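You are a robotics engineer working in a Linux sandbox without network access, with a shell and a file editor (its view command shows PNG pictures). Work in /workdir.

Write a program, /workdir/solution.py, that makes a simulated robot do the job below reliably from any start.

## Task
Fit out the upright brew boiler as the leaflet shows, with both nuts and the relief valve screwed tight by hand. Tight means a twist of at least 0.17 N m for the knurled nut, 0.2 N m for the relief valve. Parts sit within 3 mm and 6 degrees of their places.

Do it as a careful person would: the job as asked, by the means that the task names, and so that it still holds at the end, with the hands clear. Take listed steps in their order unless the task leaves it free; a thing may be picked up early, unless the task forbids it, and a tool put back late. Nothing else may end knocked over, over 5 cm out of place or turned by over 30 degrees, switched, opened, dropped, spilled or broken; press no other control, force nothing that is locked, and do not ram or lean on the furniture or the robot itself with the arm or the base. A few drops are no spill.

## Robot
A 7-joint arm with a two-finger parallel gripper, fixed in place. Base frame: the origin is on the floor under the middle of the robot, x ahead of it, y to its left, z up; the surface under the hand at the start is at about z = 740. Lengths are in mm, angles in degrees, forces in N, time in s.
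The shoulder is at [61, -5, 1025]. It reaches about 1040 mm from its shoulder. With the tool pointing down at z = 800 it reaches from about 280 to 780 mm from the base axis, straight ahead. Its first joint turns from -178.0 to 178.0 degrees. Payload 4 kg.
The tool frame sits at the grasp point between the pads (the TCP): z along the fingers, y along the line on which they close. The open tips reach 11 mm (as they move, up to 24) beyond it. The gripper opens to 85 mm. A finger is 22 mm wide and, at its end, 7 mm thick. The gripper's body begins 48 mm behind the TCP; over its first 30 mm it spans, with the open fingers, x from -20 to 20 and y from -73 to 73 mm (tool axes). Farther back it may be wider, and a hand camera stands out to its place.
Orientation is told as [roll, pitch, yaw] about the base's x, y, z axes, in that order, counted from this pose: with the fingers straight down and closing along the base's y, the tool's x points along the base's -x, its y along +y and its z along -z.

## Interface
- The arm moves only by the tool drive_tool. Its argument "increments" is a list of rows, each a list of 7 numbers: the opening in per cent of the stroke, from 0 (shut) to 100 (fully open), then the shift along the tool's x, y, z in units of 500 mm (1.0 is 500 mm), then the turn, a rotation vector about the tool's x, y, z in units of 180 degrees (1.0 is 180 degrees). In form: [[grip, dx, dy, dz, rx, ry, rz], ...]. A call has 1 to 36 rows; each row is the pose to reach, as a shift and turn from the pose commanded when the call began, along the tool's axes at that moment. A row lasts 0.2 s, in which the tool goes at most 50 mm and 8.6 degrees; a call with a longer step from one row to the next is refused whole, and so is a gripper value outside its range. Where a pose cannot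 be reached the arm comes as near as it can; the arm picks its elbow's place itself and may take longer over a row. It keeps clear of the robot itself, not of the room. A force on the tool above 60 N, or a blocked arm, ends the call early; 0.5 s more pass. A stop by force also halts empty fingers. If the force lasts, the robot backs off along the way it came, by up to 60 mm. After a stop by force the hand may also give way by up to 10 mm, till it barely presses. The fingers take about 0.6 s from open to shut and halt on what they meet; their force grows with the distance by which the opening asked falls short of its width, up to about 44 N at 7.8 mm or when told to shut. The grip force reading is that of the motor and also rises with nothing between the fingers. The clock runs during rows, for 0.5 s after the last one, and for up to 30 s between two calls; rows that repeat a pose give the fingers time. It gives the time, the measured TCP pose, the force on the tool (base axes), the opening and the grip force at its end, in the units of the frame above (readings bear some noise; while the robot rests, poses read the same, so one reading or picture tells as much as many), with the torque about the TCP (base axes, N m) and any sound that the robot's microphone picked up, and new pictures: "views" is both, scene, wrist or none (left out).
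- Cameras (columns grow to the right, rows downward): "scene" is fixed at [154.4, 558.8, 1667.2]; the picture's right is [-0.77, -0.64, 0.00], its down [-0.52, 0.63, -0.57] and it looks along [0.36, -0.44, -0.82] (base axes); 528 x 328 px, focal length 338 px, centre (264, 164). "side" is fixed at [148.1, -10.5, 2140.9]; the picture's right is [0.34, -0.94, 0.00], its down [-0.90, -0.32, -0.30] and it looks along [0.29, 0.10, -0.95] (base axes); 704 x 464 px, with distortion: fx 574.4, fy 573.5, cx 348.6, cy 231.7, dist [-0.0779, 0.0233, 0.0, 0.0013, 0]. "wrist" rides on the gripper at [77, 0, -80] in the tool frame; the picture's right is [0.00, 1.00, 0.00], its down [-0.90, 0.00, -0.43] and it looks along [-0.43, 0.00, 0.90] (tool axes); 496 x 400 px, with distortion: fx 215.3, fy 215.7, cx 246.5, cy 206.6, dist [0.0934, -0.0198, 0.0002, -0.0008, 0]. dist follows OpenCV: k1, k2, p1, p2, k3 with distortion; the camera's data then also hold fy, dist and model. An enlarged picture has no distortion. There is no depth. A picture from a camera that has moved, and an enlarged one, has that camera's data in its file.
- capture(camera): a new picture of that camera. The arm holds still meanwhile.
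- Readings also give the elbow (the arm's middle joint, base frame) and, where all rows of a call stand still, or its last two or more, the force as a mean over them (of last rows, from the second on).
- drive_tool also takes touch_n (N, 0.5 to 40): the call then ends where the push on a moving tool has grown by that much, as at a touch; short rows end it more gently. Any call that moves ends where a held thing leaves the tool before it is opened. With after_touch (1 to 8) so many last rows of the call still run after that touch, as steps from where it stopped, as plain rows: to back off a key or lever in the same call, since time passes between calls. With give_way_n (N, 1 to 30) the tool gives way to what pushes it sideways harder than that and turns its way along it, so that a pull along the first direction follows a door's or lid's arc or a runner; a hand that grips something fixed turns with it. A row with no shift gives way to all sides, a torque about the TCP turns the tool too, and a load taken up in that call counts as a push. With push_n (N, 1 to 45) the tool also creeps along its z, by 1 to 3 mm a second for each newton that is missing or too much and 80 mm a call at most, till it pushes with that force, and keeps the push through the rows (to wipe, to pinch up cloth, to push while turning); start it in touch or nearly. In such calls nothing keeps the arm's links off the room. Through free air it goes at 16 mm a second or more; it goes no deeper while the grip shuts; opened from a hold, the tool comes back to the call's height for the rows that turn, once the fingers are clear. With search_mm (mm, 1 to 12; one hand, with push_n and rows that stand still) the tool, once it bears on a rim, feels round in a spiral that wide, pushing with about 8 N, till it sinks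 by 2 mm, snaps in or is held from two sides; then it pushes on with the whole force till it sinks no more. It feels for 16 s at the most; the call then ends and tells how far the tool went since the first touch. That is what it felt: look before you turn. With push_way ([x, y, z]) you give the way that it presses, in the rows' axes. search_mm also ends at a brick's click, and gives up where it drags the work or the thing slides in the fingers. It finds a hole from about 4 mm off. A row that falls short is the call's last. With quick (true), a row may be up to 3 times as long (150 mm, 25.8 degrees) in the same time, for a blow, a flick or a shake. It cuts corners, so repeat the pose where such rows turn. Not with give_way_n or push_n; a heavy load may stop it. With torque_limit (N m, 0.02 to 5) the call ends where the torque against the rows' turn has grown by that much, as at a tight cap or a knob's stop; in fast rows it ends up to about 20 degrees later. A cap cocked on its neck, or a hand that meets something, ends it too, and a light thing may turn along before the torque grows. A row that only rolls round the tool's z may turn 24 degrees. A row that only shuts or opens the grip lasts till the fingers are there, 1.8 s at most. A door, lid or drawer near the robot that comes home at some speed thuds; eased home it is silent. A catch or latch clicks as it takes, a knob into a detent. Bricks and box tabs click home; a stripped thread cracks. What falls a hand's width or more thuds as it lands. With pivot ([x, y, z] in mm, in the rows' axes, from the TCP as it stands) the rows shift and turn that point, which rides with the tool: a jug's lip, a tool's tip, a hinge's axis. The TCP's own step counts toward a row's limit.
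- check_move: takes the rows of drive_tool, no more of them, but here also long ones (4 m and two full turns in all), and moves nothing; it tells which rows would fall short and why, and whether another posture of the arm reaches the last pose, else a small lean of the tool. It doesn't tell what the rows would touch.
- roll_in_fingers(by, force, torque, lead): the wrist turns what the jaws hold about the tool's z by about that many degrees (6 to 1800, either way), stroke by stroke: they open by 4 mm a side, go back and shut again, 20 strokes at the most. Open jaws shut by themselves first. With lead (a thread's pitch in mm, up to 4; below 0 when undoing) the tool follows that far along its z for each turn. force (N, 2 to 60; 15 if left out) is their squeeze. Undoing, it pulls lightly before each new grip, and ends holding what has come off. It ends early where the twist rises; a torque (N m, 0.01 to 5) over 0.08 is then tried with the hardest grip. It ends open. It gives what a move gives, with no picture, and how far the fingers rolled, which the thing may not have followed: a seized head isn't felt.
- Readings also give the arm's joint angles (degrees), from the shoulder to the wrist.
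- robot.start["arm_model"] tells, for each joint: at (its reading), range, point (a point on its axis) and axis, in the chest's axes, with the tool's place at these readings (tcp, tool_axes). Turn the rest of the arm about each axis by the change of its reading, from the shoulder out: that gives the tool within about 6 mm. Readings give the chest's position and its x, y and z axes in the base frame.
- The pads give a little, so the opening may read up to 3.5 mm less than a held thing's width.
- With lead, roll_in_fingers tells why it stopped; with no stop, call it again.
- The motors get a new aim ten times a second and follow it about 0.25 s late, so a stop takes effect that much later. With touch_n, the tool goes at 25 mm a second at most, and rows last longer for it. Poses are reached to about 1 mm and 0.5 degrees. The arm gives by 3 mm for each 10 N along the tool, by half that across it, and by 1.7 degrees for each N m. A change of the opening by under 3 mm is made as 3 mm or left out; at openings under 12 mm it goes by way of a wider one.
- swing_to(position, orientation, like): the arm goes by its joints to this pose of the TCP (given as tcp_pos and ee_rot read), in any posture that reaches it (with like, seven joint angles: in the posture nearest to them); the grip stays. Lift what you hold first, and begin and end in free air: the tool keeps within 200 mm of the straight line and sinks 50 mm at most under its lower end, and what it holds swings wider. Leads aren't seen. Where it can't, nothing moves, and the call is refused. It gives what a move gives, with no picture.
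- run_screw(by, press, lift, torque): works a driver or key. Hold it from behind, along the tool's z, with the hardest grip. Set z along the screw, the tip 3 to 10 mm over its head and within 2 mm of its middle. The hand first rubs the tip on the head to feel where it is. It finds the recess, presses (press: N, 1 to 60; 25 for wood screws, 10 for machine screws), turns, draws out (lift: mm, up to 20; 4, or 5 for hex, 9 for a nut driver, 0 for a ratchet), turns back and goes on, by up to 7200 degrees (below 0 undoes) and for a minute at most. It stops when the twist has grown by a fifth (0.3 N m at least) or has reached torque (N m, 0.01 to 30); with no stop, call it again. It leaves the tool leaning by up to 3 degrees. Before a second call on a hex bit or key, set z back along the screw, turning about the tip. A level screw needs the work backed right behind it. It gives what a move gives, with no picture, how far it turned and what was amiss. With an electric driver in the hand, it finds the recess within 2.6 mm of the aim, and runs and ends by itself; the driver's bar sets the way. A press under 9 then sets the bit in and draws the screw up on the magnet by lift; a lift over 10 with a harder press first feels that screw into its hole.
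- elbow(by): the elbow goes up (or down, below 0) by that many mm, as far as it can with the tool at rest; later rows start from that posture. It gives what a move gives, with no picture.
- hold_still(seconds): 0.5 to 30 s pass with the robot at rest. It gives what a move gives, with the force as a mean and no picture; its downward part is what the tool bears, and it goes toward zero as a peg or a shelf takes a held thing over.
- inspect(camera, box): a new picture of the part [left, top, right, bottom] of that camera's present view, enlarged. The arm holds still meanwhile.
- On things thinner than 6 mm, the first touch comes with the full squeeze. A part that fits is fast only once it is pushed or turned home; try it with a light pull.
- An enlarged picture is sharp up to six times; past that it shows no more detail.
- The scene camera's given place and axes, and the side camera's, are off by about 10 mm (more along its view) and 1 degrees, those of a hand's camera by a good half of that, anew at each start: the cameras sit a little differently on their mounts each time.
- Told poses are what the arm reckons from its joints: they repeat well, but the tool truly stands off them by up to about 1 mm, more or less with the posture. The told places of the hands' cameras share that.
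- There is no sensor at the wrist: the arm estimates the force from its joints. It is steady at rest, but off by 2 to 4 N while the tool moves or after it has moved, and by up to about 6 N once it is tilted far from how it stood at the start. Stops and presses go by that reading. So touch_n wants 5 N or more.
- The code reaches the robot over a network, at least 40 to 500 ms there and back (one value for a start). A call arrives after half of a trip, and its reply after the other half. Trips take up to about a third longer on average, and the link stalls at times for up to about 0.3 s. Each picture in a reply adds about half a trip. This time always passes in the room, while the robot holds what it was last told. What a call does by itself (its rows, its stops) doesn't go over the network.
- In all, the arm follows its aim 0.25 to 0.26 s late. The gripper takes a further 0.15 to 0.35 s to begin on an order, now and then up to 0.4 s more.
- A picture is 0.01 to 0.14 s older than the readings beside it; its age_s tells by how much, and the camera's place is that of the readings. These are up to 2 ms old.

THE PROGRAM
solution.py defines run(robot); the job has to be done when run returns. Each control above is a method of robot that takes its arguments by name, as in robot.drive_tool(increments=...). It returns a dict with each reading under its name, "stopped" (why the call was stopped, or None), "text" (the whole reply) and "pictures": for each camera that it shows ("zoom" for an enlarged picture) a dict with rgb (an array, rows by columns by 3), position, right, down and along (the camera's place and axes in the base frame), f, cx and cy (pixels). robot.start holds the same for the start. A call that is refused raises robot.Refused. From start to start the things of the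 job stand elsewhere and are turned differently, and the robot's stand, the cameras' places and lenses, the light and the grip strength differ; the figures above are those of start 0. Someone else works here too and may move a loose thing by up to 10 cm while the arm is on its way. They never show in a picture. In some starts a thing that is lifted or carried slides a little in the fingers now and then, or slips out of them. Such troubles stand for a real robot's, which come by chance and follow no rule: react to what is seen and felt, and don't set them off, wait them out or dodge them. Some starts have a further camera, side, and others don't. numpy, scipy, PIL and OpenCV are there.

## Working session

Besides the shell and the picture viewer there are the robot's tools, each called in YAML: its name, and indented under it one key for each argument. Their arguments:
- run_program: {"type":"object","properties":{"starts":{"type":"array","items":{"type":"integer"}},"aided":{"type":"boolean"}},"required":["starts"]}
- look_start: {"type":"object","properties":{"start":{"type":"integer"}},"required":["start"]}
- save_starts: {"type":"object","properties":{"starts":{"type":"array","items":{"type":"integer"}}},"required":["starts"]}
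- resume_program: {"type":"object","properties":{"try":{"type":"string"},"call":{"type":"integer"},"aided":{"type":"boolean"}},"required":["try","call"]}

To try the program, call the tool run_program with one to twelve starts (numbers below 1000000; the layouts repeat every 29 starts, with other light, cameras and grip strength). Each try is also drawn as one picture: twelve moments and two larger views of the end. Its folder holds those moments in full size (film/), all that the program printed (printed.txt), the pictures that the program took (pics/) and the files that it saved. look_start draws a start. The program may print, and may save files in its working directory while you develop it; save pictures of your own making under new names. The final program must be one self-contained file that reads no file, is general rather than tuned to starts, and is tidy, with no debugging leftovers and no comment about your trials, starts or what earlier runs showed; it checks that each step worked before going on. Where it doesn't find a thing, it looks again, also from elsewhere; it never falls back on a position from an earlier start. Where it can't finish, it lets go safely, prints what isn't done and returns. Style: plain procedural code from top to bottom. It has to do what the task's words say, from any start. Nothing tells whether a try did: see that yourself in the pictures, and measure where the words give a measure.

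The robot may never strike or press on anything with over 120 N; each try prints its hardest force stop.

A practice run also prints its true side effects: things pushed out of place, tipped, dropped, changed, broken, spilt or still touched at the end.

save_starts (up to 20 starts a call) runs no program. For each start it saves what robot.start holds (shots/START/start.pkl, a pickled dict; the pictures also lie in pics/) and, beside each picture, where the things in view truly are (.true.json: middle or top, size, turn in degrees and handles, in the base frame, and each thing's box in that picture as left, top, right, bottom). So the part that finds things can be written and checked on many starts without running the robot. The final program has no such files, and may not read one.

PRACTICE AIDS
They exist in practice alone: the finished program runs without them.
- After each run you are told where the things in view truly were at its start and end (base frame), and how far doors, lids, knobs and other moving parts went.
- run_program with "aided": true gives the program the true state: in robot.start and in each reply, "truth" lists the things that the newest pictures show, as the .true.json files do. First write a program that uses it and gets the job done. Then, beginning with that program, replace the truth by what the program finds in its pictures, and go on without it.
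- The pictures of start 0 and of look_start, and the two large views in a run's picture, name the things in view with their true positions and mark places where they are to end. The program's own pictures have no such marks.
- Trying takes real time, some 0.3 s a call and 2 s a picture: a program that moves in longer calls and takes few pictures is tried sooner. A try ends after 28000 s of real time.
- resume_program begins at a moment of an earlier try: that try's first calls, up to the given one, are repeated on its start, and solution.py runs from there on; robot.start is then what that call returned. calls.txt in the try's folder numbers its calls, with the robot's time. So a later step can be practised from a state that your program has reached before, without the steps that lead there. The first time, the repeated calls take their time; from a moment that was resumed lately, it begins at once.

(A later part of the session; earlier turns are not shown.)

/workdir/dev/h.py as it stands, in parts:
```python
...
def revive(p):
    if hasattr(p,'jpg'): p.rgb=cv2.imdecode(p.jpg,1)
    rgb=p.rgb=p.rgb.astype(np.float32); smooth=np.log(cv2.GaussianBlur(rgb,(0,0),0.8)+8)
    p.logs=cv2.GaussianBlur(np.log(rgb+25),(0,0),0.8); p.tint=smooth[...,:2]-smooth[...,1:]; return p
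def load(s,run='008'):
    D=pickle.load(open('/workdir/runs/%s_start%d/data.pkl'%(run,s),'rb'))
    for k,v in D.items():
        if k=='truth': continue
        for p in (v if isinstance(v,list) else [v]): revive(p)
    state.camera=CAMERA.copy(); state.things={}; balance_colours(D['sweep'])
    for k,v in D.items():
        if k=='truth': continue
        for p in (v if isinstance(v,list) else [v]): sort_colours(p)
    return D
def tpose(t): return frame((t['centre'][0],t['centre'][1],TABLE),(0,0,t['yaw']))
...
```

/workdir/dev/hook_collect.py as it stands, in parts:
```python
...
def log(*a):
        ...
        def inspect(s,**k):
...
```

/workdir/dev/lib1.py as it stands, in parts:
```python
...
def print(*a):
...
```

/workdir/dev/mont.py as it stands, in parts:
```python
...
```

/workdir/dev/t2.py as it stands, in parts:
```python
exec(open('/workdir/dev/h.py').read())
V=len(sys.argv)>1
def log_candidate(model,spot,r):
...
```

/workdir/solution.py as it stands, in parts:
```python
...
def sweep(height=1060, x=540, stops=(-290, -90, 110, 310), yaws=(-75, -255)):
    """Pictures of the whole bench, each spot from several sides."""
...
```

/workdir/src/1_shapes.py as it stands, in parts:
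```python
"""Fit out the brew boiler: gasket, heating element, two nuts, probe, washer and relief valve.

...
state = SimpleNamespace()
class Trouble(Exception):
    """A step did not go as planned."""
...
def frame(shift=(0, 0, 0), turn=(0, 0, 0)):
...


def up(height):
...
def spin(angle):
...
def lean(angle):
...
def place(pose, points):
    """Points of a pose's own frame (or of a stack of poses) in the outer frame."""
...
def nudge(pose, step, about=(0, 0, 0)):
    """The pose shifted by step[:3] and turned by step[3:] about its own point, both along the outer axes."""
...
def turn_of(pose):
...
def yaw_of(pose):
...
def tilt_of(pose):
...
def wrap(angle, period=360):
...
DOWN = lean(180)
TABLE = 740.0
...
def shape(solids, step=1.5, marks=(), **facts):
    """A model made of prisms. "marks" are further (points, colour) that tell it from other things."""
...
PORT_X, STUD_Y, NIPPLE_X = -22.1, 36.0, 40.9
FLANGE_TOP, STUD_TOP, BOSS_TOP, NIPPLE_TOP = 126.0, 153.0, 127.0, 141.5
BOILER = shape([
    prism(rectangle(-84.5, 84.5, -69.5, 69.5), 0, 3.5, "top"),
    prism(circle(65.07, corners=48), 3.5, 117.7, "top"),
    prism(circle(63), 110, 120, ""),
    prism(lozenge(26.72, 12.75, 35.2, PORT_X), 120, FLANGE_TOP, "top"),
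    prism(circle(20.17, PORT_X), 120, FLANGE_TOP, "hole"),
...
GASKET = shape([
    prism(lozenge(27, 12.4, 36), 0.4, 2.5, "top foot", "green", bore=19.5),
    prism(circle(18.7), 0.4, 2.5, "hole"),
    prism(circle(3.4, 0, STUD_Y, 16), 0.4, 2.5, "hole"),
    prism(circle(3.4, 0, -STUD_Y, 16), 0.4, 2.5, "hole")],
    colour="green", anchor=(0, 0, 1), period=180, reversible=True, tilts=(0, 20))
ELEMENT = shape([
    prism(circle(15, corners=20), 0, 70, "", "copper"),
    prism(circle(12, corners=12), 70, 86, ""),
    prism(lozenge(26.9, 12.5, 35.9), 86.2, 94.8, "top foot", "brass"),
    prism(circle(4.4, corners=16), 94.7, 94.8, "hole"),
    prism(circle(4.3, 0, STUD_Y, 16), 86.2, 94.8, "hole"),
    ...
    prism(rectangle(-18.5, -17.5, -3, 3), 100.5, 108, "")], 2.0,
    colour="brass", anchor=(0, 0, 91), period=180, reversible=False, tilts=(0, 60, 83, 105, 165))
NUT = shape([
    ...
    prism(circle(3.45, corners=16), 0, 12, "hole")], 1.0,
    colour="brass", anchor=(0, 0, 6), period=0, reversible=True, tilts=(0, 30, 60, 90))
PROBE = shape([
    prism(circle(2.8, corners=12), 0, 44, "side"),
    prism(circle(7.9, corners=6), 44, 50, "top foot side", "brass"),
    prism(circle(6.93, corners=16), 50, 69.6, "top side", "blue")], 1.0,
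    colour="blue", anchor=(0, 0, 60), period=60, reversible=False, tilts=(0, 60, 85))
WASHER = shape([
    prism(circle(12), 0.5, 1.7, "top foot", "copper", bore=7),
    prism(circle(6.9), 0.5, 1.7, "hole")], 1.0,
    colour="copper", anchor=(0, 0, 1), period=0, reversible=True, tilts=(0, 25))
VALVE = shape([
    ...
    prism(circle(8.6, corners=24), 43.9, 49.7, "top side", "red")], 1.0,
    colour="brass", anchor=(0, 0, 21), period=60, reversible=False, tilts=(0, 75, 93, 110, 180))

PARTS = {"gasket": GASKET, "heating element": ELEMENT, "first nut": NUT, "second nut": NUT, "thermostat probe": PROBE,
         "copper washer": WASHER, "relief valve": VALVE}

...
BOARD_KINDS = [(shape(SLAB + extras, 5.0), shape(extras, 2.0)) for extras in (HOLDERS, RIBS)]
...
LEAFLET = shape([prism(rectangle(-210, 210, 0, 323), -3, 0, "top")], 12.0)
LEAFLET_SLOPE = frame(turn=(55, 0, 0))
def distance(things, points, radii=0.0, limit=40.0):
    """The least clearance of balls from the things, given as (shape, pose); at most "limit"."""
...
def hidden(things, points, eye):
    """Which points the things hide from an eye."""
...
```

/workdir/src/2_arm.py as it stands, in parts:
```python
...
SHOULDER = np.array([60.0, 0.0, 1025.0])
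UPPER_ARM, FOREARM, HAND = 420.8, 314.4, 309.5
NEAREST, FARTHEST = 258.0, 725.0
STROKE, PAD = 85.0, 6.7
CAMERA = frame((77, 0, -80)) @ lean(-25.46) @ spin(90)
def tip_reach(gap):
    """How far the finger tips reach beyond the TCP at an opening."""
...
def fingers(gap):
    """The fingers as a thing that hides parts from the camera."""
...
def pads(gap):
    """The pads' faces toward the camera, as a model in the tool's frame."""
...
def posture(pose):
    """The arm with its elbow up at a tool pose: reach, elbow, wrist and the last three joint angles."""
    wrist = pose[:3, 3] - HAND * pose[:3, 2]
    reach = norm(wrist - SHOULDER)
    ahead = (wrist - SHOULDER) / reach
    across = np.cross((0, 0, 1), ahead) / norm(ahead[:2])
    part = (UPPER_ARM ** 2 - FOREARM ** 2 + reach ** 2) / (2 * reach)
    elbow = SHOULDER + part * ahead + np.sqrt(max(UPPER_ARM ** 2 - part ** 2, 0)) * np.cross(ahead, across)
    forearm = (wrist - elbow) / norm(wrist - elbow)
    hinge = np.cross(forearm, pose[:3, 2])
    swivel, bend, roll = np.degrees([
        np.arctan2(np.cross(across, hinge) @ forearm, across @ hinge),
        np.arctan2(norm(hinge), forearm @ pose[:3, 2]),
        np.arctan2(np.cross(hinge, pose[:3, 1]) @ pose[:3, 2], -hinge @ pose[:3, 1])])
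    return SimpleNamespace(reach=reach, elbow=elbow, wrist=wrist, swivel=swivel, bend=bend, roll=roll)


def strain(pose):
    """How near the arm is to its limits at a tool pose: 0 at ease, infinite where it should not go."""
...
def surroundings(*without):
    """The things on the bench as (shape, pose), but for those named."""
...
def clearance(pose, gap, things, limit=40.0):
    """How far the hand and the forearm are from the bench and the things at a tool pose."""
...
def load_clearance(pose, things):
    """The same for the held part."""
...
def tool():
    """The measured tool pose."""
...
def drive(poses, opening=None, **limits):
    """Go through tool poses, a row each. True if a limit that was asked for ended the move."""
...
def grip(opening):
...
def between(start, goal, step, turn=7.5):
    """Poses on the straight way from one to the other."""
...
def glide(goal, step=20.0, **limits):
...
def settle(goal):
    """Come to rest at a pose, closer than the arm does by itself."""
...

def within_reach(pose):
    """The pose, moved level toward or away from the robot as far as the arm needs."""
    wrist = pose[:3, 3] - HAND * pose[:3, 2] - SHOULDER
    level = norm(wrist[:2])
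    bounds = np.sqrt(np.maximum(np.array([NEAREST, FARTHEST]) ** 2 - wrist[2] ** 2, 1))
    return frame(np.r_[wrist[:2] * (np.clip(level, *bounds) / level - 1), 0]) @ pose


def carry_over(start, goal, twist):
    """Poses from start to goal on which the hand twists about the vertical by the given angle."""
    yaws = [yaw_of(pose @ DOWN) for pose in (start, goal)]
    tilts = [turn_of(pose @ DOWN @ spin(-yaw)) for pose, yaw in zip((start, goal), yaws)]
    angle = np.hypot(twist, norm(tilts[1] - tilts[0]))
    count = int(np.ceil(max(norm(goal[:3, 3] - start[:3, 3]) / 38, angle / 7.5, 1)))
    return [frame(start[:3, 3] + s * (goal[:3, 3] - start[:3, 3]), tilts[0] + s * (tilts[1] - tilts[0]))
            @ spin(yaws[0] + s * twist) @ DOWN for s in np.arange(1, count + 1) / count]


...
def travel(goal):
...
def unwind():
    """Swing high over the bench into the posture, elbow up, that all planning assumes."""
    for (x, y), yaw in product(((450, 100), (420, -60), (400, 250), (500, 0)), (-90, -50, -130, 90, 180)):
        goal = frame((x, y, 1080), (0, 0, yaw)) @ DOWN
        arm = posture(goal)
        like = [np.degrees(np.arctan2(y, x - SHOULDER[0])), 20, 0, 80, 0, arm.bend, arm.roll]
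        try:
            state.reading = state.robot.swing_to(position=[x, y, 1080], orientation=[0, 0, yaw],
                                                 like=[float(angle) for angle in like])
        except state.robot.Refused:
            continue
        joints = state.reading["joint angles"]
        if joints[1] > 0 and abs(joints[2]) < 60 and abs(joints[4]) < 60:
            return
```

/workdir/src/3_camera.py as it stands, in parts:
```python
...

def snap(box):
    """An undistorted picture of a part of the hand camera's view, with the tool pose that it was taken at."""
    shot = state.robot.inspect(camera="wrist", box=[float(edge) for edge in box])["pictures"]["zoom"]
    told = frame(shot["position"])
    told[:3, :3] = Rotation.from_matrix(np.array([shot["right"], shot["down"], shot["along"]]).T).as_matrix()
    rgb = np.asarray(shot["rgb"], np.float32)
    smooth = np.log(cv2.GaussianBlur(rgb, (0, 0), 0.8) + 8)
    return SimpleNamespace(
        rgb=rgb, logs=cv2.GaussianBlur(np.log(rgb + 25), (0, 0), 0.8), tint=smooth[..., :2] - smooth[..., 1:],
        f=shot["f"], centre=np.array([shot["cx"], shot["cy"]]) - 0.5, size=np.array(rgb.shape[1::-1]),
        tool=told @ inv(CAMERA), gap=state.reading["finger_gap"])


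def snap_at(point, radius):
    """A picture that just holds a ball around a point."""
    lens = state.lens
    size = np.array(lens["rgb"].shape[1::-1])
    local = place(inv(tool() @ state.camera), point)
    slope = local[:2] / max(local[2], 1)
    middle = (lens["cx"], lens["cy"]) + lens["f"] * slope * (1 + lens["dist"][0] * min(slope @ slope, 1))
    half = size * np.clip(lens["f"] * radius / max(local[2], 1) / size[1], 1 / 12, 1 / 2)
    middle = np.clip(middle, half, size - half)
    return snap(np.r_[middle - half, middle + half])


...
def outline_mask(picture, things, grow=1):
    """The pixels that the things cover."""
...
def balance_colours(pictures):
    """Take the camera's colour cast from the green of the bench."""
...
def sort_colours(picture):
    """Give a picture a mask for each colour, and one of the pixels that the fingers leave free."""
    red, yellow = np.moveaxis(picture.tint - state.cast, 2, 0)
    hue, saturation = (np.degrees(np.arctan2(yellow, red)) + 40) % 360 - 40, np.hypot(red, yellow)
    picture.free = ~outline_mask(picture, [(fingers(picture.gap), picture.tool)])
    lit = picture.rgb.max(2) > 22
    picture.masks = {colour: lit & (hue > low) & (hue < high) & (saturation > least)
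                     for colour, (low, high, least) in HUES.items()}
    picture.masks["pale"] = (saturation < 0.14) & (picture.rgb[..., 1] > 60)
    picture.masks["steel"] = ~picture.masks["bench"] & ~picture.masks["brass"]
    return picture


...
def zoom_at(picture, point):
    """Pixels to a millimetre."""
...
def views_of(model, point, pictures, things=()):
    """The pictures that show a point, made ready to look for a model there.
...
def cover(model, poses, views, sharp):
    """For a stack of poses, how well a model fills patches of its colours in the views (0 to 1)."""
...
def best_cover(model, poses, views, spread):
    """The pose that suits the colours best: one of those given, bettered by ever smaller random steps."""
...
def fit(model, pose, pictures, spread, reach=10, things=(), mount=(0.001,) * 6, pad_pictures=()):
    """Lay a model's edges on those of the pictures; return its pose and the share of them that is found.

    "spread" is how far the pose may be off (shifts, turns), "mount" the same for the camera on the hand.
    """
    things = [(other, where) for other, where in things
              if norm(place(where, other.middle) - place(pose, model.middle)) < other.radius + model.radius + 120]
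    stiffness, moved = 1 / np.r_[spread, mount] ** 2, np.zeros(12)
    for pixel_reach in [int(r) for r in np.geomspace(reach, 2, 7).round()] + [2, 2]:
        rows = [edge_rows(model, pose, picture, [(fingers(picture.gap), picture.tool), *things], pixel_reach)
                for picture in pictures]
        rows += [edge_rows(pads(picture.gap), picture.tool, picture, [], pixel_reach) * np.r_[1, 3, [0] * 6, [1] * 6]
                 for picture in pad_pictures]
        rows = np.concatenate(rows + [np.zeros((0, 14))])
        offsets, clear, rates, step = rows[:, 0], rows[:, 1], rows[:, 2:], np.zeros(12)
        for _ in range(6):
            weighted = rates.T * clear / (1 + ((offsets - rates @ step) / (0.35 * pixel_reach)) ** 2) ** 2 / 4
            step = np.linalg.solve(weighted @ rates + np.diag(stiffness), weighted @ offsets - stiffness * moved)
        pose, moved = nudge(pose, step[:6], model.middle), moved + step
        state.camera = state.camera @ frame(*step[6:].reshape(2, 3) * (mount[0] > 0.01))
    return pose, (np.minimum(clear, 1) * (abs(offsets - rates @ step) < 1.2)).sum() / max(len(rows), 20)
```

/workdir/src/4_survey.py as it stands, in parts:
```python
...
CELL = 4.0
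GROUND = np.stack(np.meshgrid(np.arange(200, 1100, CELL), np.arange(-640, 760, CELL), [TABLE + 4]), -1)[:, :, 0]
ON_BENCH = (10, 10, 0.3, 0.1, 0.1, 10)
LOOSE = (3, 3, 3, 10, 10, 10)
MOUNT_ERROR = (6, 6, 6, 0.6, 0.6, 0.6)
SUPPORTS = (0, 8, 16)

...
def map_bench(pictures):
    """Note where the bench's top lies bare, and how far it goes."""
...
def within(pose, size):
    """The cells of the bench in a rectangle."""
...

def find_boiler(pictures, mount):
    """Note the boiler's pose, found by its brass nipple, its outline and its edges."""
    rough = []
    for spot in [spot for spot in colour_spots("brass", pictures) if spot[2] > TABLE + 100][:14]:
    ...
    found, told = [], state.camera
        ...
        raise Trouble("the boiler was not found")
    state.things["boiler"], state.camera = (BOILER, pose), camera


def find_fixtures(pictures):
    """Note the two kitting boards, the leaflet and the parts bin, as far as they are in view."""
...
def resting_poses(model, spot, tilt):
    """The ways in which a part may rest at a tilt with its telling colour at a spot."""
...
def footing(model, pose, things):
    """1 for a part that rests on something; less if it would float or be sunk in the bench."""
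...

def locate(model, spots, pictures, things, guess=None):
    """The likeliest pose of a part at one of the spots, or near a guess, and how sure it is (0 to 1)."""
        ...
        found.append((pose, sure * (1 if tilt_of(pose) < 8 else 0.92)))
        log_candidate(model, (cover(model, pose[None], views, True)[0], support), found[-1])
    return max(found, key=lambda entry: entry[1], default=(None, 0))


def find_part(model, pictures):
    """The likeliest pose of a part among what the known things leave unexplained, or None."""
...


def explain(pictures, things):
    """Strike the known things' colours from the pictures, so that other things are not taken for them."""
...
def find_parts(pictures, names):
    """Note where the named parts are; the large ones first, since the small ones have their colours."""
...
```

```bash
cd /workdir; python3 - <<'E'
s=open('src/3_camera.py').read()
old=s[s.index('def snap(box):'):s.index('def snap_at(')]
new='''def snap(box):
    """An undistorted picture of a part of the hand camera's view, with the tool pose that it was taken at."""
    shot = state.robot.inspect(camera="wrist", box=[float(edge) for edge in box])["pictures"]["zoom"]
    told = frame(shot["position"])
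    told[:3, :3] = Rotation.from_matrix(np.array([shot["right"], shot["down"], shot["along"]]).T).as_matrix()
    rgb, pose, gap = np.asarray(shot["rgb"], np.float32), told @ inv(CAMERA), state.reading["finger_gap"]
    smooth = np.log(cv2.GaussianBlur(rgb, (0, 0), 0.8) + 8)
    return SimpleNamespace(
        rgb=rgb, logs=cv2.GaussianBlur(np.log(rgb + 25), (0, 0), 0.8), tint=smooth[..., :2] - smooth[..., 1:],
        f=shot["f"], centre=np.array([shot["cx"], shot["cy"]]) - 0.5, size=np.array(rgb.shape[1::-1]), tool=pose, gap=gap,
        hand=[(fingers(gap), pose)] + ([(state.held[0], pose @ state.held[1])] if state.held else []))


'''
s=s.replace(old,new)
s=s.replace('outline_mask(picture, [(fingers(picture.gap), picture.tool)])','outline_mask(picture, picture.hand)').replace('that the fingers leave free','that the hand leaves free')
s=s.replace('[(fingers(picture.gap), picture.tool), *things]','picture.hand + things')
open('src/3_camera.py','w').write(s)

s=open('src/4_survey.py').read()
s=s.replace('''        log_candidate(model, (cover(model, pose[None], views, True)[0], support), found[-1])
''','')
old=s[s.index('def locate('):s.index('def find_part(')]
new='''def refine(model, poses, views, things, spread):
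    """A part's pose by its colours and then its edges, and how sure that is (0 to 1)."""
    rough, _ = best_cover(model, poses, views, np.array(spread) / (1, 1, 1, 3, 3, 2))
    reach = round(2 + 2 * max(zoom_at(view, rough[:3, 3]) for view in views))
    pose, support = max((fit(model, rough @ spin(turn), views, spread, reach, things)
                         for turn in ((0, 20, -20) if model.period == 60 else (0,))), key=lambda entry: entry[1])
    return pose, cover(model, pose[None], views, True)[0] * (0.3 + 0.7 * support)


def locate(model, spots, pictures, things, guess=None):
    """The likeliest pose of a part at one of the spots, or near a guess, and how sure it is."""
    trials, found = [], []
    for spot in spots:
        views = views_of(model, spot, pictures, things)
        groups = [resting_poses(model, spot, tilt) for tilt in model.tilts] + ([] if guess is None else [guess[None]])
        trials += [(cover(model, poses, views, False).max(), poses, views) for poses in groups if len(views) > 1]
    for _, poses, views in sorted(trials, key=lambda trial: -trial[0])[:7]:
        pose, sure = refine(model, poses, views, things, LOOSE)
        if model.reversible and tilt_of(pose) > 90:
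            pose = pose @ frame(model.middle) @ DOWN @ frame(-model.middle)
        found.append((pose, sure * footing(model, pose, things) * (1 if tilt_of(pose) < 8 else 0.92)))
    pose, sure = max(found, key=lambda entry: entry[1], default=(None, 0))
    if found and tilt_of(pose) < model.level:
        pose = frame(place(pose, model.anchor), (0, 0, yaw_of(pose))) @ frame(-np.array(model.anchor))
    return pose, sure


'''
s=s.replace(old,new)
s=s.replace('''    state.things["boiler"], state.camera = (BOILER, pose), camera
''','''    state.camera = camera
    note_boiler(pose)
''')
s=s.replace('''def find_boiler(pictures, mount):''','''def note_boiler(pose):
    state.things["boiler"] = BOILER, pose
    state.things.update({name: (PARTS[name], pose @ where) for name, where in state.fitted.items()})


def track_boiler(pictures, reach):
    """Bring the boiler's pose up to date if it stands about where it did."""
    spread = (3, 3, 0.001, 0.001, 0.001, 3)
    pose, support = fit(BOILER, state.things["boiler"][1], pictures, spread, reach, surroundings("boiler"))
    if support > 0.55:
        note_boiler(pose)
    return support > 0.55


def find_boiler(pictures, mount):''')
s=s.replace('SUPPORTS = (0, 8, 16)','MOUNT_KNOWN = (0.001,) * 6\nSUPPORTS = (0, 8, 16)')
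s+='''def sweep(near, far, shift):
    """Pictures of the whole bench from two rows of places, so that each spot shows from several sides."""
    stops = [(near, y + shift, -75) for y in range(-220, 461, 170)]
    stops += [(far, y - shift, -255) for y in range(400, -281, -170)]
    pictures = []
    for x, y, yaw in stops:
        travel(within_reach(frame((x, y, 1070), (0, 0, yaw + heading((x, y)) / 3)) @ DOWN))
        pictures.append(snap((68, 2, 428, 292)))
    if state.cast is None:
        balance_colours(pictures)
    return [sort_colours(picture) for picture in pictures]


def calibrate(pictures):
    """Find how the camera sits on the hand, from the boiler seen all round and from the pads."""
    pose = state.things["boiler"][1]
    top, close = place(pose, (0, 0, FLANGE_TOP)), []
    for yaw, tilt in ((-270, 0), (-205, -20), (-140, 0), (-70, -20)):
        turned = spin(yaw + heading(top)) @ DOWN @ lean(tilt)
        travel(within_reach(frame(top - place(turned @ CAMERA, (0, 0, 230))) @ turned))
        close.append(snap_at(top, 80))
    grip(55)
    pad_pictures = [snap_at(place(tool(), (11, 0, 0)), 45)]
    pose, _ = fit(BOILER, pose, pictures + close, ON_BENCH, 12, mount=MOUNT_ERROR)
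    pose, support = fit(BOILER, pose, pictures + close, ON_BENCH, 8, mount=MOUNT_ERROR, pad_pictures=pad_pictures)
    if support < 0.62:
        raise Trouble("the boiler was not seen clearly")
    state.calibrated = True
    note_boiler(pose)


def survey(wanted):
    """Look over the bench, if need be from other places too, until the wanted part is found."""
    for rows in ((490, 600, 0), (640, 430, 70), (400, 680, -60)):
        if not state.held:
            grip(STROKE)
        pictures = sweep(*rows)
        try:
            map_bench(pictures)
            if not state.calibrated:
                find_boiler(pictures, MOUNT_ERROR)
                calibrate(pictures)
                map_bench([sort_colours(picture) for picture in pictures])
            elif not track_boiler(pictures, 5):
                find_boiler(pictures, MOUNT_KNOWN)
        except Trouble as trouble:
            print(f"Looking again: {trouble}.")
            continue
        state.things = {name: state.things[name] for name in ("boiler", *state.fitted)}
        find_fixtures(pictures)
        find_parts(pictures, [name for name in PARTS if name not in state.fitted and not (state.held and name == wanted)])
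        if state.held or wanted in state.things:
            return
    raise Trouble(f"the {wanted} was not found")


def two_pictures(point, radius, turned):
    """Close pictures of a point from two places, with the hand turned like the given pose."""
    things, goals = surroundings(), []
    for back, (x, y) in product((85, 130), ((0, 0), (90, 0), (20, 100), (20, -100), (-80, 0))):
        goal = turned.copy()
        goal[:3, 3] = point - turned[:3, :3] @ (x, y, back + radius)
        goal = within_reach(goal)
        eye = place(goal, state.camera[:3, 3])
        if (len(goals) < 2 and np.isfinite(strain(goal)) and all(norm((goal - other)[:3, 3]) > 60 for other in goals)
                and min(clearance(goal, state.opening, things), load_clearance(goal, things)) > 20
                and not hidden(things, point[None] + (eye - point) * radius / norm(eye - point), eye)[0]):
            goals.append(goal)
    if len(goals) < 2:
        raise Trouble("there is no clear view")
    pictures = []
    for goal in goals[::-1]:
        travel(goal)
        pictures.append(sort_colours(snap_at(point, radius + 20)))
    return pictures


'''
open('src/4_survey.py','w').write(s)

s=open('src/2_arm.py').read()
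s=s.replace('''def within_reach(pose):''','''def heading(point):
    """The direction from the shoulder to a point."""
    return np.degrees(np.arctan2(point[1] - SHOULDER[1], point[0] - SHOULDER[0]))


def within_reach(pose):''')
s=s.replace("like = [np.degrees(np.arctan2(y, x - SHOULDER[0])), 20,","like = [heading((x, y)), 20,")
s=s.replace('''def carry_over(''','''def leaned_to_reach(pose, pivot):
    """The pose, leaned about a point toward the robot by the few degrees that the arm may need."""
    axis = place(spin(heading(pivot)), (0, -1, 0))
    for angle in np.arange(0, 6.1, 0.25):
        leaned = frame(pivot, angle * axis) @ frame(-pivot) @ pose
        if norm(leaned[:3, 3] - HAND * leaned[:3, 2] - SHOULDER) <= FARTHEST:
            break
    return leaned


def carry_over(''')
open('src/2_arm.py','w').write(s)

s=open('src/1_shapes.py').read()
s=s.replace("reversible=True, tilts=(0, 20))","reversible=True, tilts=(0, 20), level=4)").replace("tilts=(0, 60, 83, 105, 165))","tilts=(0, 60, 83, 105, 165), level=3)")
s=s.replace("tilts=(0, 30, 60, 90))","tilts=(0, 30, 60, 90), level=8)").replace("tilts=(0, 60, 85))","tilts=(0, 60, 85), level=3)").replace("tilts=(0, 25))","tilts=(0, 25), level=6)").replace("tilts=(0, 75, 93, 110, 180))","tilts=(0, 75, 93, 110, 180), level=5)")
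open('src/1_shapes.py','w').write(s)
s=open('dev/h.py').read()
s=s.replace("p.tint=smooth[...,:2]-smooth[...,1:]; return p","p.tint=smooth[...,:2]-smooth[...,1:]\n    if not hasattr(p,'hand'): p.hand=[(fingers(p.gap),p.tool)]\n    return p").replace("state.things={};","state.things={}; state.fitted={};")
open('dev/h.py','w').write(s)
E
cat > src/5_handling.py <<'E'
# ---------------------------------------------------------------- the job, part by part

def hold(height, width, depths, leans, turns=range(0, 360, 15), squeeze=STROKE):
    """Where the pads take a part: how high, across what width, how far the tips pass, at what leans and turns."""
    return SimpleNamespace(height=height, width=width, depths=depths, leans=leans, turns=turns, squeeze=squeeze)


def step(holds, seat, entry, slack, turning=(), parent="boiler", thread=None):
    """How a part goes in.

    It is lowered by "entry" onto its seat (given in its parent's frame) and may be let go "slack" above that.
    "holds" put it in, those under "turning" only stand it up. A screwed part has a "thread".
    """
    return SimpleNamespace(holds=holds, seat=seat, entry=entry, slack=slack, turning=turning, parent=parent,
                           thread=thread)


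SMALL_LEANS = (0, 6, -6, 12, -12, 18, -18)
NUT_HOLDS = [hold(6, 24, (4, 2), SMALL_LEANS + (28, -28, -45))]
NUT_THREAD = SimpleNamespace(tips=2.5, width=24, turns=6, torque=0.17)
STEPS = {
    "gasket": step([hold(1.4, 54, (3.4, 2, 0.8), SMALL_LEANS, (90, 270), 3)], (PORT_X, 0, FLANGE_TOP), 33, 4.5),
    "heating element": step([hold(90.5, 54, (3, 1), SMALL_LEANS, (90, 270))], (PORT_X, 0, 43.2), 92, 2.5,
                            [hold(height, 30, (11, 7), (-50, -62, -75, -90, 75)) for height in (52, 40)]),
    "first nut": step(NUT_HOLDS, (PORT_X, STUD_Y, 138), 20, 9, thread=NUT_THREAD),
    "second nut": step(NUT_HOLDS, (PORT_X, -STUD_Y, 138), 20, 9, thread=NUT_THREAD),
    "thermostat probe": step([hold(60, 13.8, (8, 4), SMALL_LEANS + (-45, -60))], (0, 0, 51), 50, 2.5,
                             parent="heating element"),
    "copper washer": step([hold(1.1, 24, (3.1, 2, 0.6), SMALL_LEANS, squeeze=3)], (NIPPLE_X, 0, BOSS_TOP), 20, 5),
    "relief valve": step([hold(35, 23, (10, 7), SMALL_LEANS)], (NIPPLE_X, 0, BOSS_TOP + 2), 18, 10,
                         [hold(35, 23, (8, 5), (-45, -60, -75, -90, 75))],
                         thread=SimpleNamespace(tips=31, width=23, turns=6, torque=0.2))}


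def seats(name):
    """The poses in which a part is fitted."""
    seat = state.things[STEPS[name].parent][1] @ frame(STEPS[name].seat)
    return [seat @ spin(turn) for turn in range(0, 360, PARTS[name].period or 15)]


# ---------------------------------------------------------------- choosing a grasp

def cheapest(options, extra):
    """Of (cost, option) pairs, the option that costs least with its extra cost, and that sum."""
    best, least = None, np.inf
    for cost, option in sorted(options, key=lambda entry: entry[0]):
        if cost >= least:
            break
        total = cost + extra(option)
        if total < least:
            best, least = option, total
    return best, least


def crowding(goal, gaps, things):
    """What it costs to bring the hand to a pose along its fingers: 0 with room to spare, infinite without any."""
    tips = min(clearance(goal, gap, things, 2) for gap in gaps)
    if tips < 0.2:
        return np.inf
    sides = min(clearance(goal @ up(-back), max(gaps), things, 7) for back in (6, 20, 45))
    return np.inf if sides < 1.5 else 3 * max(0, 1.4 - tips) + 0.4 * (7 - sides)


def best_target(name, grasp, width, targets, entry, slack):
    """Which of the targets suits a part in a given grasp best (its index), and at what cost."""
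    options = []
    for k, target in enumerate(targets):
        goal = up(slack) @ target @ inv(grasp)
        cost = strain(goal)
        if np.isfinite(cost):
            hover = up(entry - slack) @ goal
            options.append((cost + strain(leaned_to_reach(hover, goal[:3, 3]) if entry > 40 else hover), k))
    return cheapest(options, lambda k: crowding(up(slack) @ targets[k] @ inv(grasp), (width + 7,), surroundings(name)))


def parking_places(name, tilt):
    """Poses at a tilt on bare spots of the bench that are easy to reach; a lying part points away from the robot."""
    model, pose = state.things.get(name) or (PARTS[name], tool())
    room = cv2.distanceTransform(np.pad(state.bare, 1).astype(np.uint8), cv2.DIST_L2, 3)[1:-1, 1:-1] * CELL
    for other, where in surroundings(name):
        if other.radius < 80:
            room = np.minimum(room, norm(GROUND - place(where, other.middle), axis=-1) - other.radius)
    merit = (np.minimum(room, 85) - 0.1 * abs(norm(GROUND[..., :2] - SHOULDER[:2], axis=-1) - 480)
             - 0.02 * norm(GROUND - pose[:3, 3], axis=-1) - 1000 * (room < model.radius + 12))
    targets = []
    for _ in range(6):
        spot = GROUND.reshape(-1, 3)[merit.argmax()]
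        if merit.max() < -500:
            break
        merit = merit - 1000 * (norm(GROUND - spot, axis=-1) < 90)
        for turn in range(0, 360, 30):
            turned = spin(heading(spot)) @ lean(tilt) @ spin(turn)
            middle, lowest = place(turned, model.middle), place(turned, model.corners)[:, 2].min()
            targets.append(frame((*(spot - middle)[:2], TABLE - lowest)) @ turned)
    return targets


def best_grasp(name, holds, targets, entry, slack):
    """The best way to take a part so that it can be brought to one of the targets, or None."""
    (model, pose), options = state.things[name], []
    for where in holds:
        for turn, tilt, depth in product(where.turns, where.leans, where.depths):
            goal = pose @ up(where.height) @ spin(turn) @ DOWN @ lean(tilt) @ up(depth - tip_reach(where.width))
            slant = tilt_of(goal @ DOWN)
            if slant < 60:
                cost = (strain(goal) + strain(up(35) @ goal) + abs(tilt) / 25 + slant / 60 + where.depths.index(depth) / 2
                        + norm(turn_of(inv(tool()) @ goal)) / 300)
                options.append((cost, SimpleNamespace(goal=goal, hold=where)))

    def extra(plan):
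        width = plan.hold.width
        if clearance(plan.goal, width + 2, [(model, pose)], 1) < 0.1:
            return np.inf
        cost = crowding(plan.goal, (width, width + 12), surroundings(name))
        return cost if np.isinf(cost) else cost + best_target(name, inv(plan.goal) @ pose, width, targets, entry, slack)[1]

    return cheapest(options, extra)[0]


def plan_grasp(name):
    """A grasp in which a part can be fitted; else one to stand it up, or else to lay it down better."""
    job = STEPS[name]
    plan = best_grasp(name, job.holds, seats(name), job.entry, job.slack)
    if plan:
        return plan, None
    for tilt in (0, PARTS[name].tilts[2]) if job.turning else (0,):
        plan = best_grasp(name, [*job.holds, *job.turning], parking_places(name, tilt), 25, 0)
        if plan:
            return plan, tilt
    raise Trouble(f"the {name} cannot be grasped as it lies")


# ---------------------------------------------------------------- taking a part

def look_at_part(name, turned):
    """Measure a part's pose from close by."""
    model, pose = state.things[name]
    pictures = two_pictures(place(pose, model.middle), model.radius, turned)
    explain(pictures, [thing for thing in surroundings(name) if thing[0].colour_marks])
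    pose, sure = locate(model, [place(pose, model.anchor)], pictures, surroundings(name), pose)
    if sure < 0.35:
        raise Trouble(f"the {name} is no longer where it was")
    state.things[name] = model, pose


def pick(name, plan):
    """Close the fingers on a part and lift it clear."""
    model, pose = state.things[name]
    width = plan.hold.width
    grip(width + 12)
    travel(within_reach(plan.goal @ up(-model.radius / 2 - 20)))
    settle(plan.goal @ up(-18))
    if glide(plan.goal, 4, touch_n=8):
        if norm((tool() - plan.goal)[:3, 3]) > 2.5:
            raise Trouble(f"the fingers met something on the way to the {name}")
        glide(up(0.5) @ tool())
    grasp = inv(tool()) @ pose
    grip(width - plan.hold.squeeze)
    if abs(state.reading["finger_gap"] - width + 0.5) > 2.4:
        grip(width + 12)
        raise Trouble(f"the fingers did not close on the {name}")
    state.held, state.width = (model, grasp), state.reading["finger_gap"]
    del state.things[name]
    drive([within_reach(pose) for pose in between(tool(), up(55 if model is PROBE else 35) @ tool(), 12)])


def look_at_held():
    """Measure how the held part sits in the fingers; it may have slid."""
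    model, grasp = state.held
    picture = snap_at(place(tool() @ grasp, model.anchor), min(model.radius, 50) + 12)
    picture.tool, picture.hand = np.eye(4), [(fingers(picture.gap), np.eye(4))]
    views = views_of(model, place(grasp, model.anchor), [sort_colours(picture)])
    pose, support = fit(model, grasp, views, (1, 1, 0.5, 0.2, 0.2, 1), round(2 + 1.5 * zoom_at(picture, grasp[:3, 3])))
    sure = cover(model, pose[None], views, True)[0] * (0.3 + 0.7 * support)
    slid, surer = refine(model, grasp[None], views, [], (4, 1, 4, 2, 25, 3))
    if max(sure, surer) < 0.25:
        raise Trouble("the part is not seen in the fingers")
    state.held = model, slid if surer > sure + 0.05 else pose


def let_go(name):
    """Open the fingers a little and draw them back."""
    (model, grasp), state.held = state.held, None
    state.things[name] = model, tool() @ grasp
    grip(state.width + 8)


def draw_back(length):
    drive([within_reach(pose) for pose in between(tool(), tool() @ up(-length), 15)])


def park(name, tilt):
    """Set the held part down on a bare spot, at a tilt."""
    look_at_held()
    targets = parking_places(name, tilt)
    k, _ = best_target(name, state.held[1], state.width, targets, 25, 0)
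    if k is None:
        raise Trouble(f"there is no place to set the {name} down")
    travel(up(20) @ targets[k] @ inv(state.held[1]))
    look_at_held()
    goal = targets[k] @ inv(state.held[1])
    settle(up(8) @ goal)
    if not glide(up(-6) @ goal, 2, touch_n=5) or tool()[2, 3] > goal[2, 3] + 5:
        raise Trouble(f"the {name} did not come to stand")
    let_go(name)
    grip(state.width + 24)
    draw_back(50)


def take(name):
    """Get a part into the fingers in a way in which it can be fitted."""
    for _ in range(4):
        look_at_part(name, plan_grasp(name)[0].goal)
        plan, parking = plan_grasp(name)
        pick(name, plan)
        if parking is None:
            return
        park(name, parking)
    raise Trouble(f"the {name} would not stand up")


# ---------------------------------------------------------------- fitting a part

def look_at_boiler(name, turned):
    """Measure the boiler, and the part that the named one goes into, from straight above."""
    top = place(state.things["boiler"][1], (0, 0, FLANGE_TOP))
    goal = turned.copy()
    goal[:3, 3] = top + (0, 0, 215) - turned[:3, :3] @ state.camera[:3, 3]
    while min(clearance(goal, state.opening, surroundings()), load_clearance(goal, surroundings())) < 24:
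        goal = up(10) @ goal
    travel(within_reach(goal))
    pictures = [snap_at(top, 78)]
    if not track_boiler(pictures, 10):
        raise Trouble("the boiler is no longer where it was")
    parent = STEPS[name].parent
    if parent != "boiler":
        pose, _ = fit(*state.things[parent], pictures, (2, 2, 0.01, 0.01, 0.01, 2), 5, surroundings(parent, "boiler"))
        state.things[parent] = PARTS[parent], pose


def put_in(name):
    """Lower the held part onto its place, by touch, and let it go there."""
    job = STEPS[name]
    for aside in ((0, 0), (0, 0), (1, 0), (-1, 0), (0, 1), (0, -1)):
        k, _ = best_target(name, state.held[1], state.width, seats(name), job.entry, job.slack)
        if k is None:
            park(name, 0)
            raise Trouble(f"the {name} has to be grasped anew")
        look_at_boiler(name, seats(name)[k] @ inv(state.held[1]))
        look_at_held()
        seated = frame((*aside, 0)) @ seats(name)[k] @ inv(state.held[1])
        way = [leaned_to_reach(up(height) @ seated, seated[:3, 3]) for height in np.arange(job.entry, -2.6, -2.5)]
        travel(way[0])
        settle(way[0])
        drive(way[1:], touch_n=6)
        if tool()[2, 3] < seated[2, 3] + job.slack:
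            let_go(name)
            state.fitted[name] = inv(state.things["boiler"][1]) @ seats(name)[k]
            state.things[name] = PARTS[name], seats(name)[k]
            return
        drive([pose for pose in way[::-3] if pose[2, 3] > tool()[2, 3]] + [way[0]])
    raise Trouble(f"the {name} would not go in")


def strokes(name):
    """The longest clockwise run of tool poses round a screwed part, and whether the hand leans in it."""
    thread, seat, best = STEPS[name].thread, seats(name)[0][:3, 3], ([], 0)
    for tilt in (0, 6, 12, 18):
        grasp = up(thread.tips + 4 + 11 * np.sin(np.radians(tilt))) @ DOWN @ lean(tilt) @ up(4 - tip_reach(thread.width))
        run = []
        for turn in np.linspace(141, -141, 37):
            pose = frame(seat, (0, 0, heading(seat) + 180 + turn)) @ grasp
            free = np.isfinite(strain(pose)) and clearance(pose, thread.width + 9, surroundings(name), 2) > 1
            run = run + [pose] if free else []
            if len(run) > len(best[0]) * (1 if best[1] == tilt else 1.5):
                best = run, tilt
    if len(best[0]) < 6:
        raise Trouble(f"there is no room to turn the {name}")
    return best


def turn_hand(angle, leaning, step=23.5, **limits):
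    """Turn the hand counter-clockwise about the upright through its grasp, following a thread of 1 mm."""
    start, count = tool(), int(np.ceil(abs(angle) / (min(step, 7.9) if leaning else step)))
    about = (0, 0, tip_reach(state.opening) - 4)
    poses = [nudge(start, np.array([0, 0, a / 360, 0, 0, a]), about) if leaning else start @ frame((0, 0, -a / 360), (0, 0, -a))
             for a in np.linspace(0, angle, count + 1)[1:]]
    return poses and drive(poses, **limits)


def tighten(name):
    """Screw a part down stroke by stroke until it twists back hard enough."""
    thread = STEPS[name].thread
    run, tilt = strokes(name)
    span, turned, firm = 7.83 * (len(run) - 1), 0, 0

    def left_of_stroke():
        return wrap(yaw_of(tool() @ DOWN) - yaw_of(run[-1] @ DOWN) - span / 2) + span / 2

    travel(within_reach(run[0] @ up(-25)))
    while firm < 2:
        if turned > 360 * (thread.turns + 4):
            raise Trouble(f"the {name} does not get tight")
        settle(run[0])
        grip(0)
        if abs(state.reading["finger_gap"] - thread.width + 0.5) > 2.4:
            del state.fitted[name]
            raise Trouble(f"the {name} is not on its thread")
        if firm:
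            turn_hand(-36, tilt, 3, torque_limit=0.5)
        else:
            turn_hand(-span, tilt, torque_limit=0.3)
        twisted, turned = state.reading["wrist_torque"][2], turned + span - left_of_stroke()
        grip(thread.width + 9)
        firm = firm + 1 if twisted - state.reading["wrist_torque"][2] > thread.torque + 0.05 else 0
        if firm < 2:
            turn_hand(span - left_of_stroke(), tilt)


def check(name):
    """See that a part sits in its place."""
    model, seat = state.things[name]
    turned = frame(turn=(0, 0, heading(seat[:3, 3]) + 180 + np.clip(wrap(yaw_of(tool() @ DOWN) - heading(seat[:3, 3]) - 180), -100, 100))) @ DOWN
    pictures = two_pictures(place(seat, model.anchor), min(model.radius, 50), turned)
    pose, support = fit(model, seat, pictures, LOOSE, 12, surroundings(name))
    offset = norm(place(pose, model.anchor) - place(seat, model.anchor))
    if support < 0.45 or offset > 2.5 or tilt_of(inv(seat) @ pose) > 5:
        print(f"check {name} failed")


def install(name):
    """Do one step of the leaflet."""
    if name not in state.fitted:
        if not state.held:
            if name not in state.things:
                survey(name)
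            take(name)
        put_in(name)
        draw_back(30)
    if STEPS[name].thread:
        tighten(name)
        draw_back(30)
    check(name)


def recover(name):
    """Get the hand clear after a mishap, and look at everything anew."""
    if not state.held and state.reading["finger_gap"] < STROKE - 12:
        grip(state.reading["finger_gap"] + 8)
    drive([within_reach(pose) for pose in between(tool(), up(60) @ tool(), 12)])
    survey(name)


def run(robot):
    vars(state).update(robot=robot, reading=robot.start, lens=robot.start["pictures"]["wrist"], camera=CAMERA,
                       calibrated=False, cast=None, opening=STROKE, held=None, width=0, things={}, fitted={})
    unwind()
    for name in STEPS:
        for attempt in range(3):
            try:
                if attempt:
                    recover(name)
                install(name)
                break
            except Trouble as trouble:
                print(f"Trouble with the {name}: {trouble}.")
        else:
            return
E
sed -i 's/ if thing\[0\].colour_marks\])/])/; s/explain(pictures, \[thing for thing in surroundings(name)\])/explain(pictures, surroundings(name))/' src/5_handling.py; grep -n "explain" src/5_handling.py
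cat > dev/sim0.py <<'E'
# planner-only dry run on the saved layouts, with a kinematic stand-in for the robot
exec(open('/workdir/dev/h.py').read())
import json,traceback
class Fake:
    Refused=type('Refused',(Exception,),{})
    def __init__(s): s.T=frame((450,100,1080),(0,0,-90))@DOWN; s.t=0; s.gap=85.; s.q7=posture(s.T).roll
    def read(s): return dict(tcp_pos=s.T[:3,3].copy(),ee_rot=Rotation.from_matrix((s.T@inv(DOWN))[:3,:3]).as_euler('xyz',degrees=True),finger_gap=s.gap,stopped=None,text='',wrist_torque=[0,0,0],**{'joint angles':[0]*6+[s.q7]})
    def drive_tool(s,increments,**k):
        T0=s.T; last=T0
        for r in increments:
            T=T0@frame(np.array(r[1:4])*500,np.array(r[4:])*180); d=inv(last)@T; w=turn_of(d)
            assert norm(d[:3,3])<=50 and (norm(w)<=8.6 or (norm(w[:2])<.01 and abs(w[2])<=24)),(d[:3,3],w)
            a=posture(T); s.q7+=wrap(a.roll-s.q7); assert abs(s.q7)<176 and 255<a.reach<728,(s.q7,a.reach); last=T; s.t+=.2
        s.T=last; s.t+=.7; s.gap=max(increments[-1][0]*.85,s.width); r=s.read()
        if k.get('touch_n')==5: r['stopped']='asked'; s.T=up(6)@s.T
        return r
def layout(s):
    T={}
    for f in glob.glob('/workdir/shots/%d/pics/*.true.json'%s):
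        d=json.load(open(f))
        if isinstance(d,dict): d=d.get('things') or d.get('truth') or list(d.values())[0]
        for t in d: T[(t['name'],tuple(t['centre']))]=t
    return list(T.values())
snap_at=lambda *a:None; sort_colours=lambda p:p; explain=lambda *a:None; look_at_held=lambda:None; track_boiler=lambda *a:True
locate=lambda m,sp,p,th,g:(g,1); fit=lambda m,p,*a:(p,1)
_pick=pick
def pick(name,plan):
    R.width=plan.hold.width-.5; _pick(name,plan)
    g=inv(state.held[1]); L.append('%s(a%.0f s%.0f)'%(name.split()[-1][:4],tilt_of(g@DOWN),tilt_of(plan.goal@DOWN)))
def scene(s,rng):
    L=layout(s); g=lambda n:[t for t in L if n in t['name']]; th={}
    b=g('boiler')[0]; th['boiler']=BOILER,tpose(b)
    if rng.random()<FLIP: th['boiler']=BOILER,tpose(b)@spin(rng.uniform(0,360))
    th['leaflet']=LEAFLET,frame((b['centre'][0]+233,b['centre'][1]+rng.uniform(-80,80),TABLE),(0,0,-88))@frame((0,-96,0))@LEAFLET_SLOPE
    p,k=g('probe')[0],g('gasket')[0]
    th['board 1']=BOARD_KINDS[0][0],tpose(p)@frame((50,-45,0)); th['board 2']=BOARD_KINDS[1][0],tpose(k)@frame((45,-45,0))
    th['gasket']=GASKET,tpose(k)@up(16); th['thermostat probe']=PROBE,tpose(p)@up(12.4); th['copper washer']=WASHER,tpose(g('washer')[0])@up(16)
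    for n,t in [('heating element',g('element')[0]),('relief valve',g('valve')[0]),('first nut',g('nut')[0]),('second nut',g('nut')[1])]:
        m=PARTS[n]; mid=np.array([0,0,50.5]) if m is ELEMENT else m.middle; opts=[]
        for a in rng.permutation(72)*5 if t['tilt'] else [t['yaw']]:
            P=frame(t['centre'],(0,0,a))@lean(t['tilt'])@spin(rng.choice([66,114]) if m is ELEMENT and t['tilt'] else 0)@frame(-mid)
            opts.append((min(-1.5,distance(list(th.values()),place(P,m.corners))),P))
        th[n]=m,max(opts,key=lambda o:o[0])[1]
    return th
seed=int(sys.argv[2]) if len(sys.argv)>2 else 0; FLIP=.0 if seed==0 else 1
for s in eval(sys.argv[1]):
    rng=np.random.default_rng(s+100*seed); R=Fake(); R.width=0; L=[]; t0=time.time()
    vars(state).update(robot=R,reading=R.read(),camera=CAMERA,opening=85.,held=None,width=0,things=scene(s,rng),fitted={})
    b=state.things['boiler'][1]; state.bare=(GROUND[...,0]>b[0,3]-280)&(GROUND[...,0]<b[0,3]+135)&(abs(GROUND[...,1]-b[1,3]-60)<540)
    for n,z in (('boiler',(180,150)),('board 1',(175,195)),('board 2',(175,195))): state.bare&=~within(state.things[n][1],z)
    try:
        for name in STEPS:
            take(name); put_in(name); draw_back(30)
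            if STEPS[name].thread:
                run_,tilt=strokes(name); L.append('[%d/%d]'%(7.83*(len(run_)-1),tilt)); travel(within_reach(run_[0]@up(-25))); settle(run_[0]); turn_hand(-7.83*(len(run_)-1),tilt); draw_back(30)
            check(name)
    except (Trouble,AssertionError) as e: L.append('FAIL %s %r @%s'%(name,e,[f.name for f in traceback.extract_tb(e.__traceback__)][1:]))
    print(s,'%.0fs cpu %.0f'%(R.t,time.time()-t0),' '.join(L),flush=True)
E
(python3 dev/sim0.py "range(0,10)" > tmp/a.txt 2>&1 &  python3 dev/sim0.py "range(10,20)" > tmp/b.txt 2>&1; wait); cat tmp/a.txt tmp/b.txt | cut -c1-330
```

```text
139:    explain(pictures, surroundings(name))
0 184s cpu 4 gask(a0 s0) elem(a0 s0) nut(a0 s0) [281/0] nut(a0 s0) [281/0] prob(a0 s0) wash(a0 s0) FAIL relief valve Trouble('the relief valve cannot be grasped as it lies') @['take', 'plan_grasp']
1 246s cpu 5 gask(a6 s6) elem(a0 s0) nut(a0 s0) [281/0] nut(a0 s0) [281/0] prob(a0 s0) wash(a0 s0) valv(a75 s18) valv(a0 s0) [281/0]
2 246s cpu 5 gask(a0 s0) elem(a0 s0) nut(a0 s0) [281/0] nut(a0 s0) [281/0] prob(a0 s0) wash(a0 s0) valv(a75 s18) valv(a0 s0) [281/0]
3 214s cpu 5 gask(a18 s18) elem(a0 s0) nut(a0 s0) [281/0] nut(a0 s0) [281/0] prob(a0 s0) wash(a6 s6) valv(a90 s15) FAIL relief valve Trouble('the relief valve cannot be grasped as it lies') @['take', 'plan_grasp']
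4 245s cpu 5 gask(a18 s18) elem(a0 s0) nut(a0 s0) [281/0] nut(a0 s0) [281/0] prob(a0 s0) wash(a6 s6) valv(a45 s29) valv(a0 s0) [281/0]
5 243s cpu 7 gask(a0 s0) elem(a0 s0) nut(a12 s12) [281/0] nut(a0 s0) [281/0] prob(a6 s6) wash(a0 s0) valv(a75 s18) valv(a6 s6) [281/0]
6 243s cpu 5 gask(a0 s0) elem(a0 s0) nut(a0 s0) [281/0] nut(a0 s0) [281/0] prob(a12 s12) wash(a6 s6) valv(a75 s15) valv(a6 s6) [281/0]
7 237s cpu 5 gask(a0 s0) elem(a0 s0) nut(a0 s0) [281/0] nut(a0 s0) [281/0] prob(a0 s0) wash(a0 s0) valv(a45 s33) valv(a0 s0) [281/0]
8 258s cpu 8 gask(a0 s0) elem(a0 s0) nut(a45 s23) [281/0] nut(a0 s0) [281/0] prob(a0 s0) wash(a0 s0) valv(a75 s18) valv(a0 s0) [281/0]
9 52s cpu 3 gask(a12 s12) elem(a62 s23) FAIL heating element Trouble('no clear way for the hand') @['take', 'look_at_part', 'two_pictures', 'travel']
10 50s cpu 1 gask(a18 s18) elem(a75 s12) FAIL heating element Trouble('no clear way for the hand') @['take', 'look_at_part', 'two_pictures', 'travel']
11 181s cpu 4 gask(a0 s0) elem(a0 s0) nut(a0 s0) [281/0] nut(a0 s28) [281/0] prob(a0 s0) wash(a12 s12) FAIL copper washer Trouble('there is no clear view') @['check', 'two_pictures']
12 210s cpu 5 gask(a0 s0) elem(a0 s0) nut(a0 s0) [281/0] nut(a0 s0) [281/0] prob(a0 s0) wash(a0 s0) valv(a90 s15) FAIL relief valve Trouble('the relief valve cannot be grasped as it lies') @['take', 'plan_grasp']
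13 25s cpu 0 gask(a0 s0) FAIL heating element Trouble('the heating element cannot be grasped as it lies') @['take', 'plan_grasp']
14 242s cpu 5 gask(a0 s0) elem(a0 s0) nut(a0 s0) [281/0] nut(a45 s8) [281/0] prob(a0 s0) wash(a0 s0) valv(a75 s18) valv(a0 s0) [281/0]
15 181s cpu 4 gask(a0 s0) elem(a18 s18) nut(a0 s0) [281/0] nut(a28 s9) [281/0] prob(a0 s0) wash(a0 s0) FAIL relief valve Trouble('the relief valve cannot be grasped as it lies') @['take', 'plan_grasp']
16 26s cpu 1 gask(a0 s0) FAIL heating element Trouble('the heating element cannot be grasped as it lies') @['take', 'plan_grasp']
17 242s cpu 4 gask(a0 s0) elem(a0 s0) nut(a0 s0) [281/0] nut(a0 s0) [281/0] prob(a0 s0) wash(a0 s0) valv(a75 s18) valv(a0 s0) [281/0]
18 248s cpu 5 gask(a0 s0) elem(a0 s0) nut(a0 s0) [281/0] nut(a0 s0) [281/0] prob(a0 s0) wash(a0 s0) valv(a75 s18) valv(a0 s0) [281/0]
19 183s cpu 6 gask(a12 s12) elem(a6 s6) nut(a6 s6) [281/0] nut(a0 s0) [281/0] prob(a6 s6) wash(a12 s12) FAIL copper washer Trouble('there is no clear view') @['check', 'two_pictures']
```

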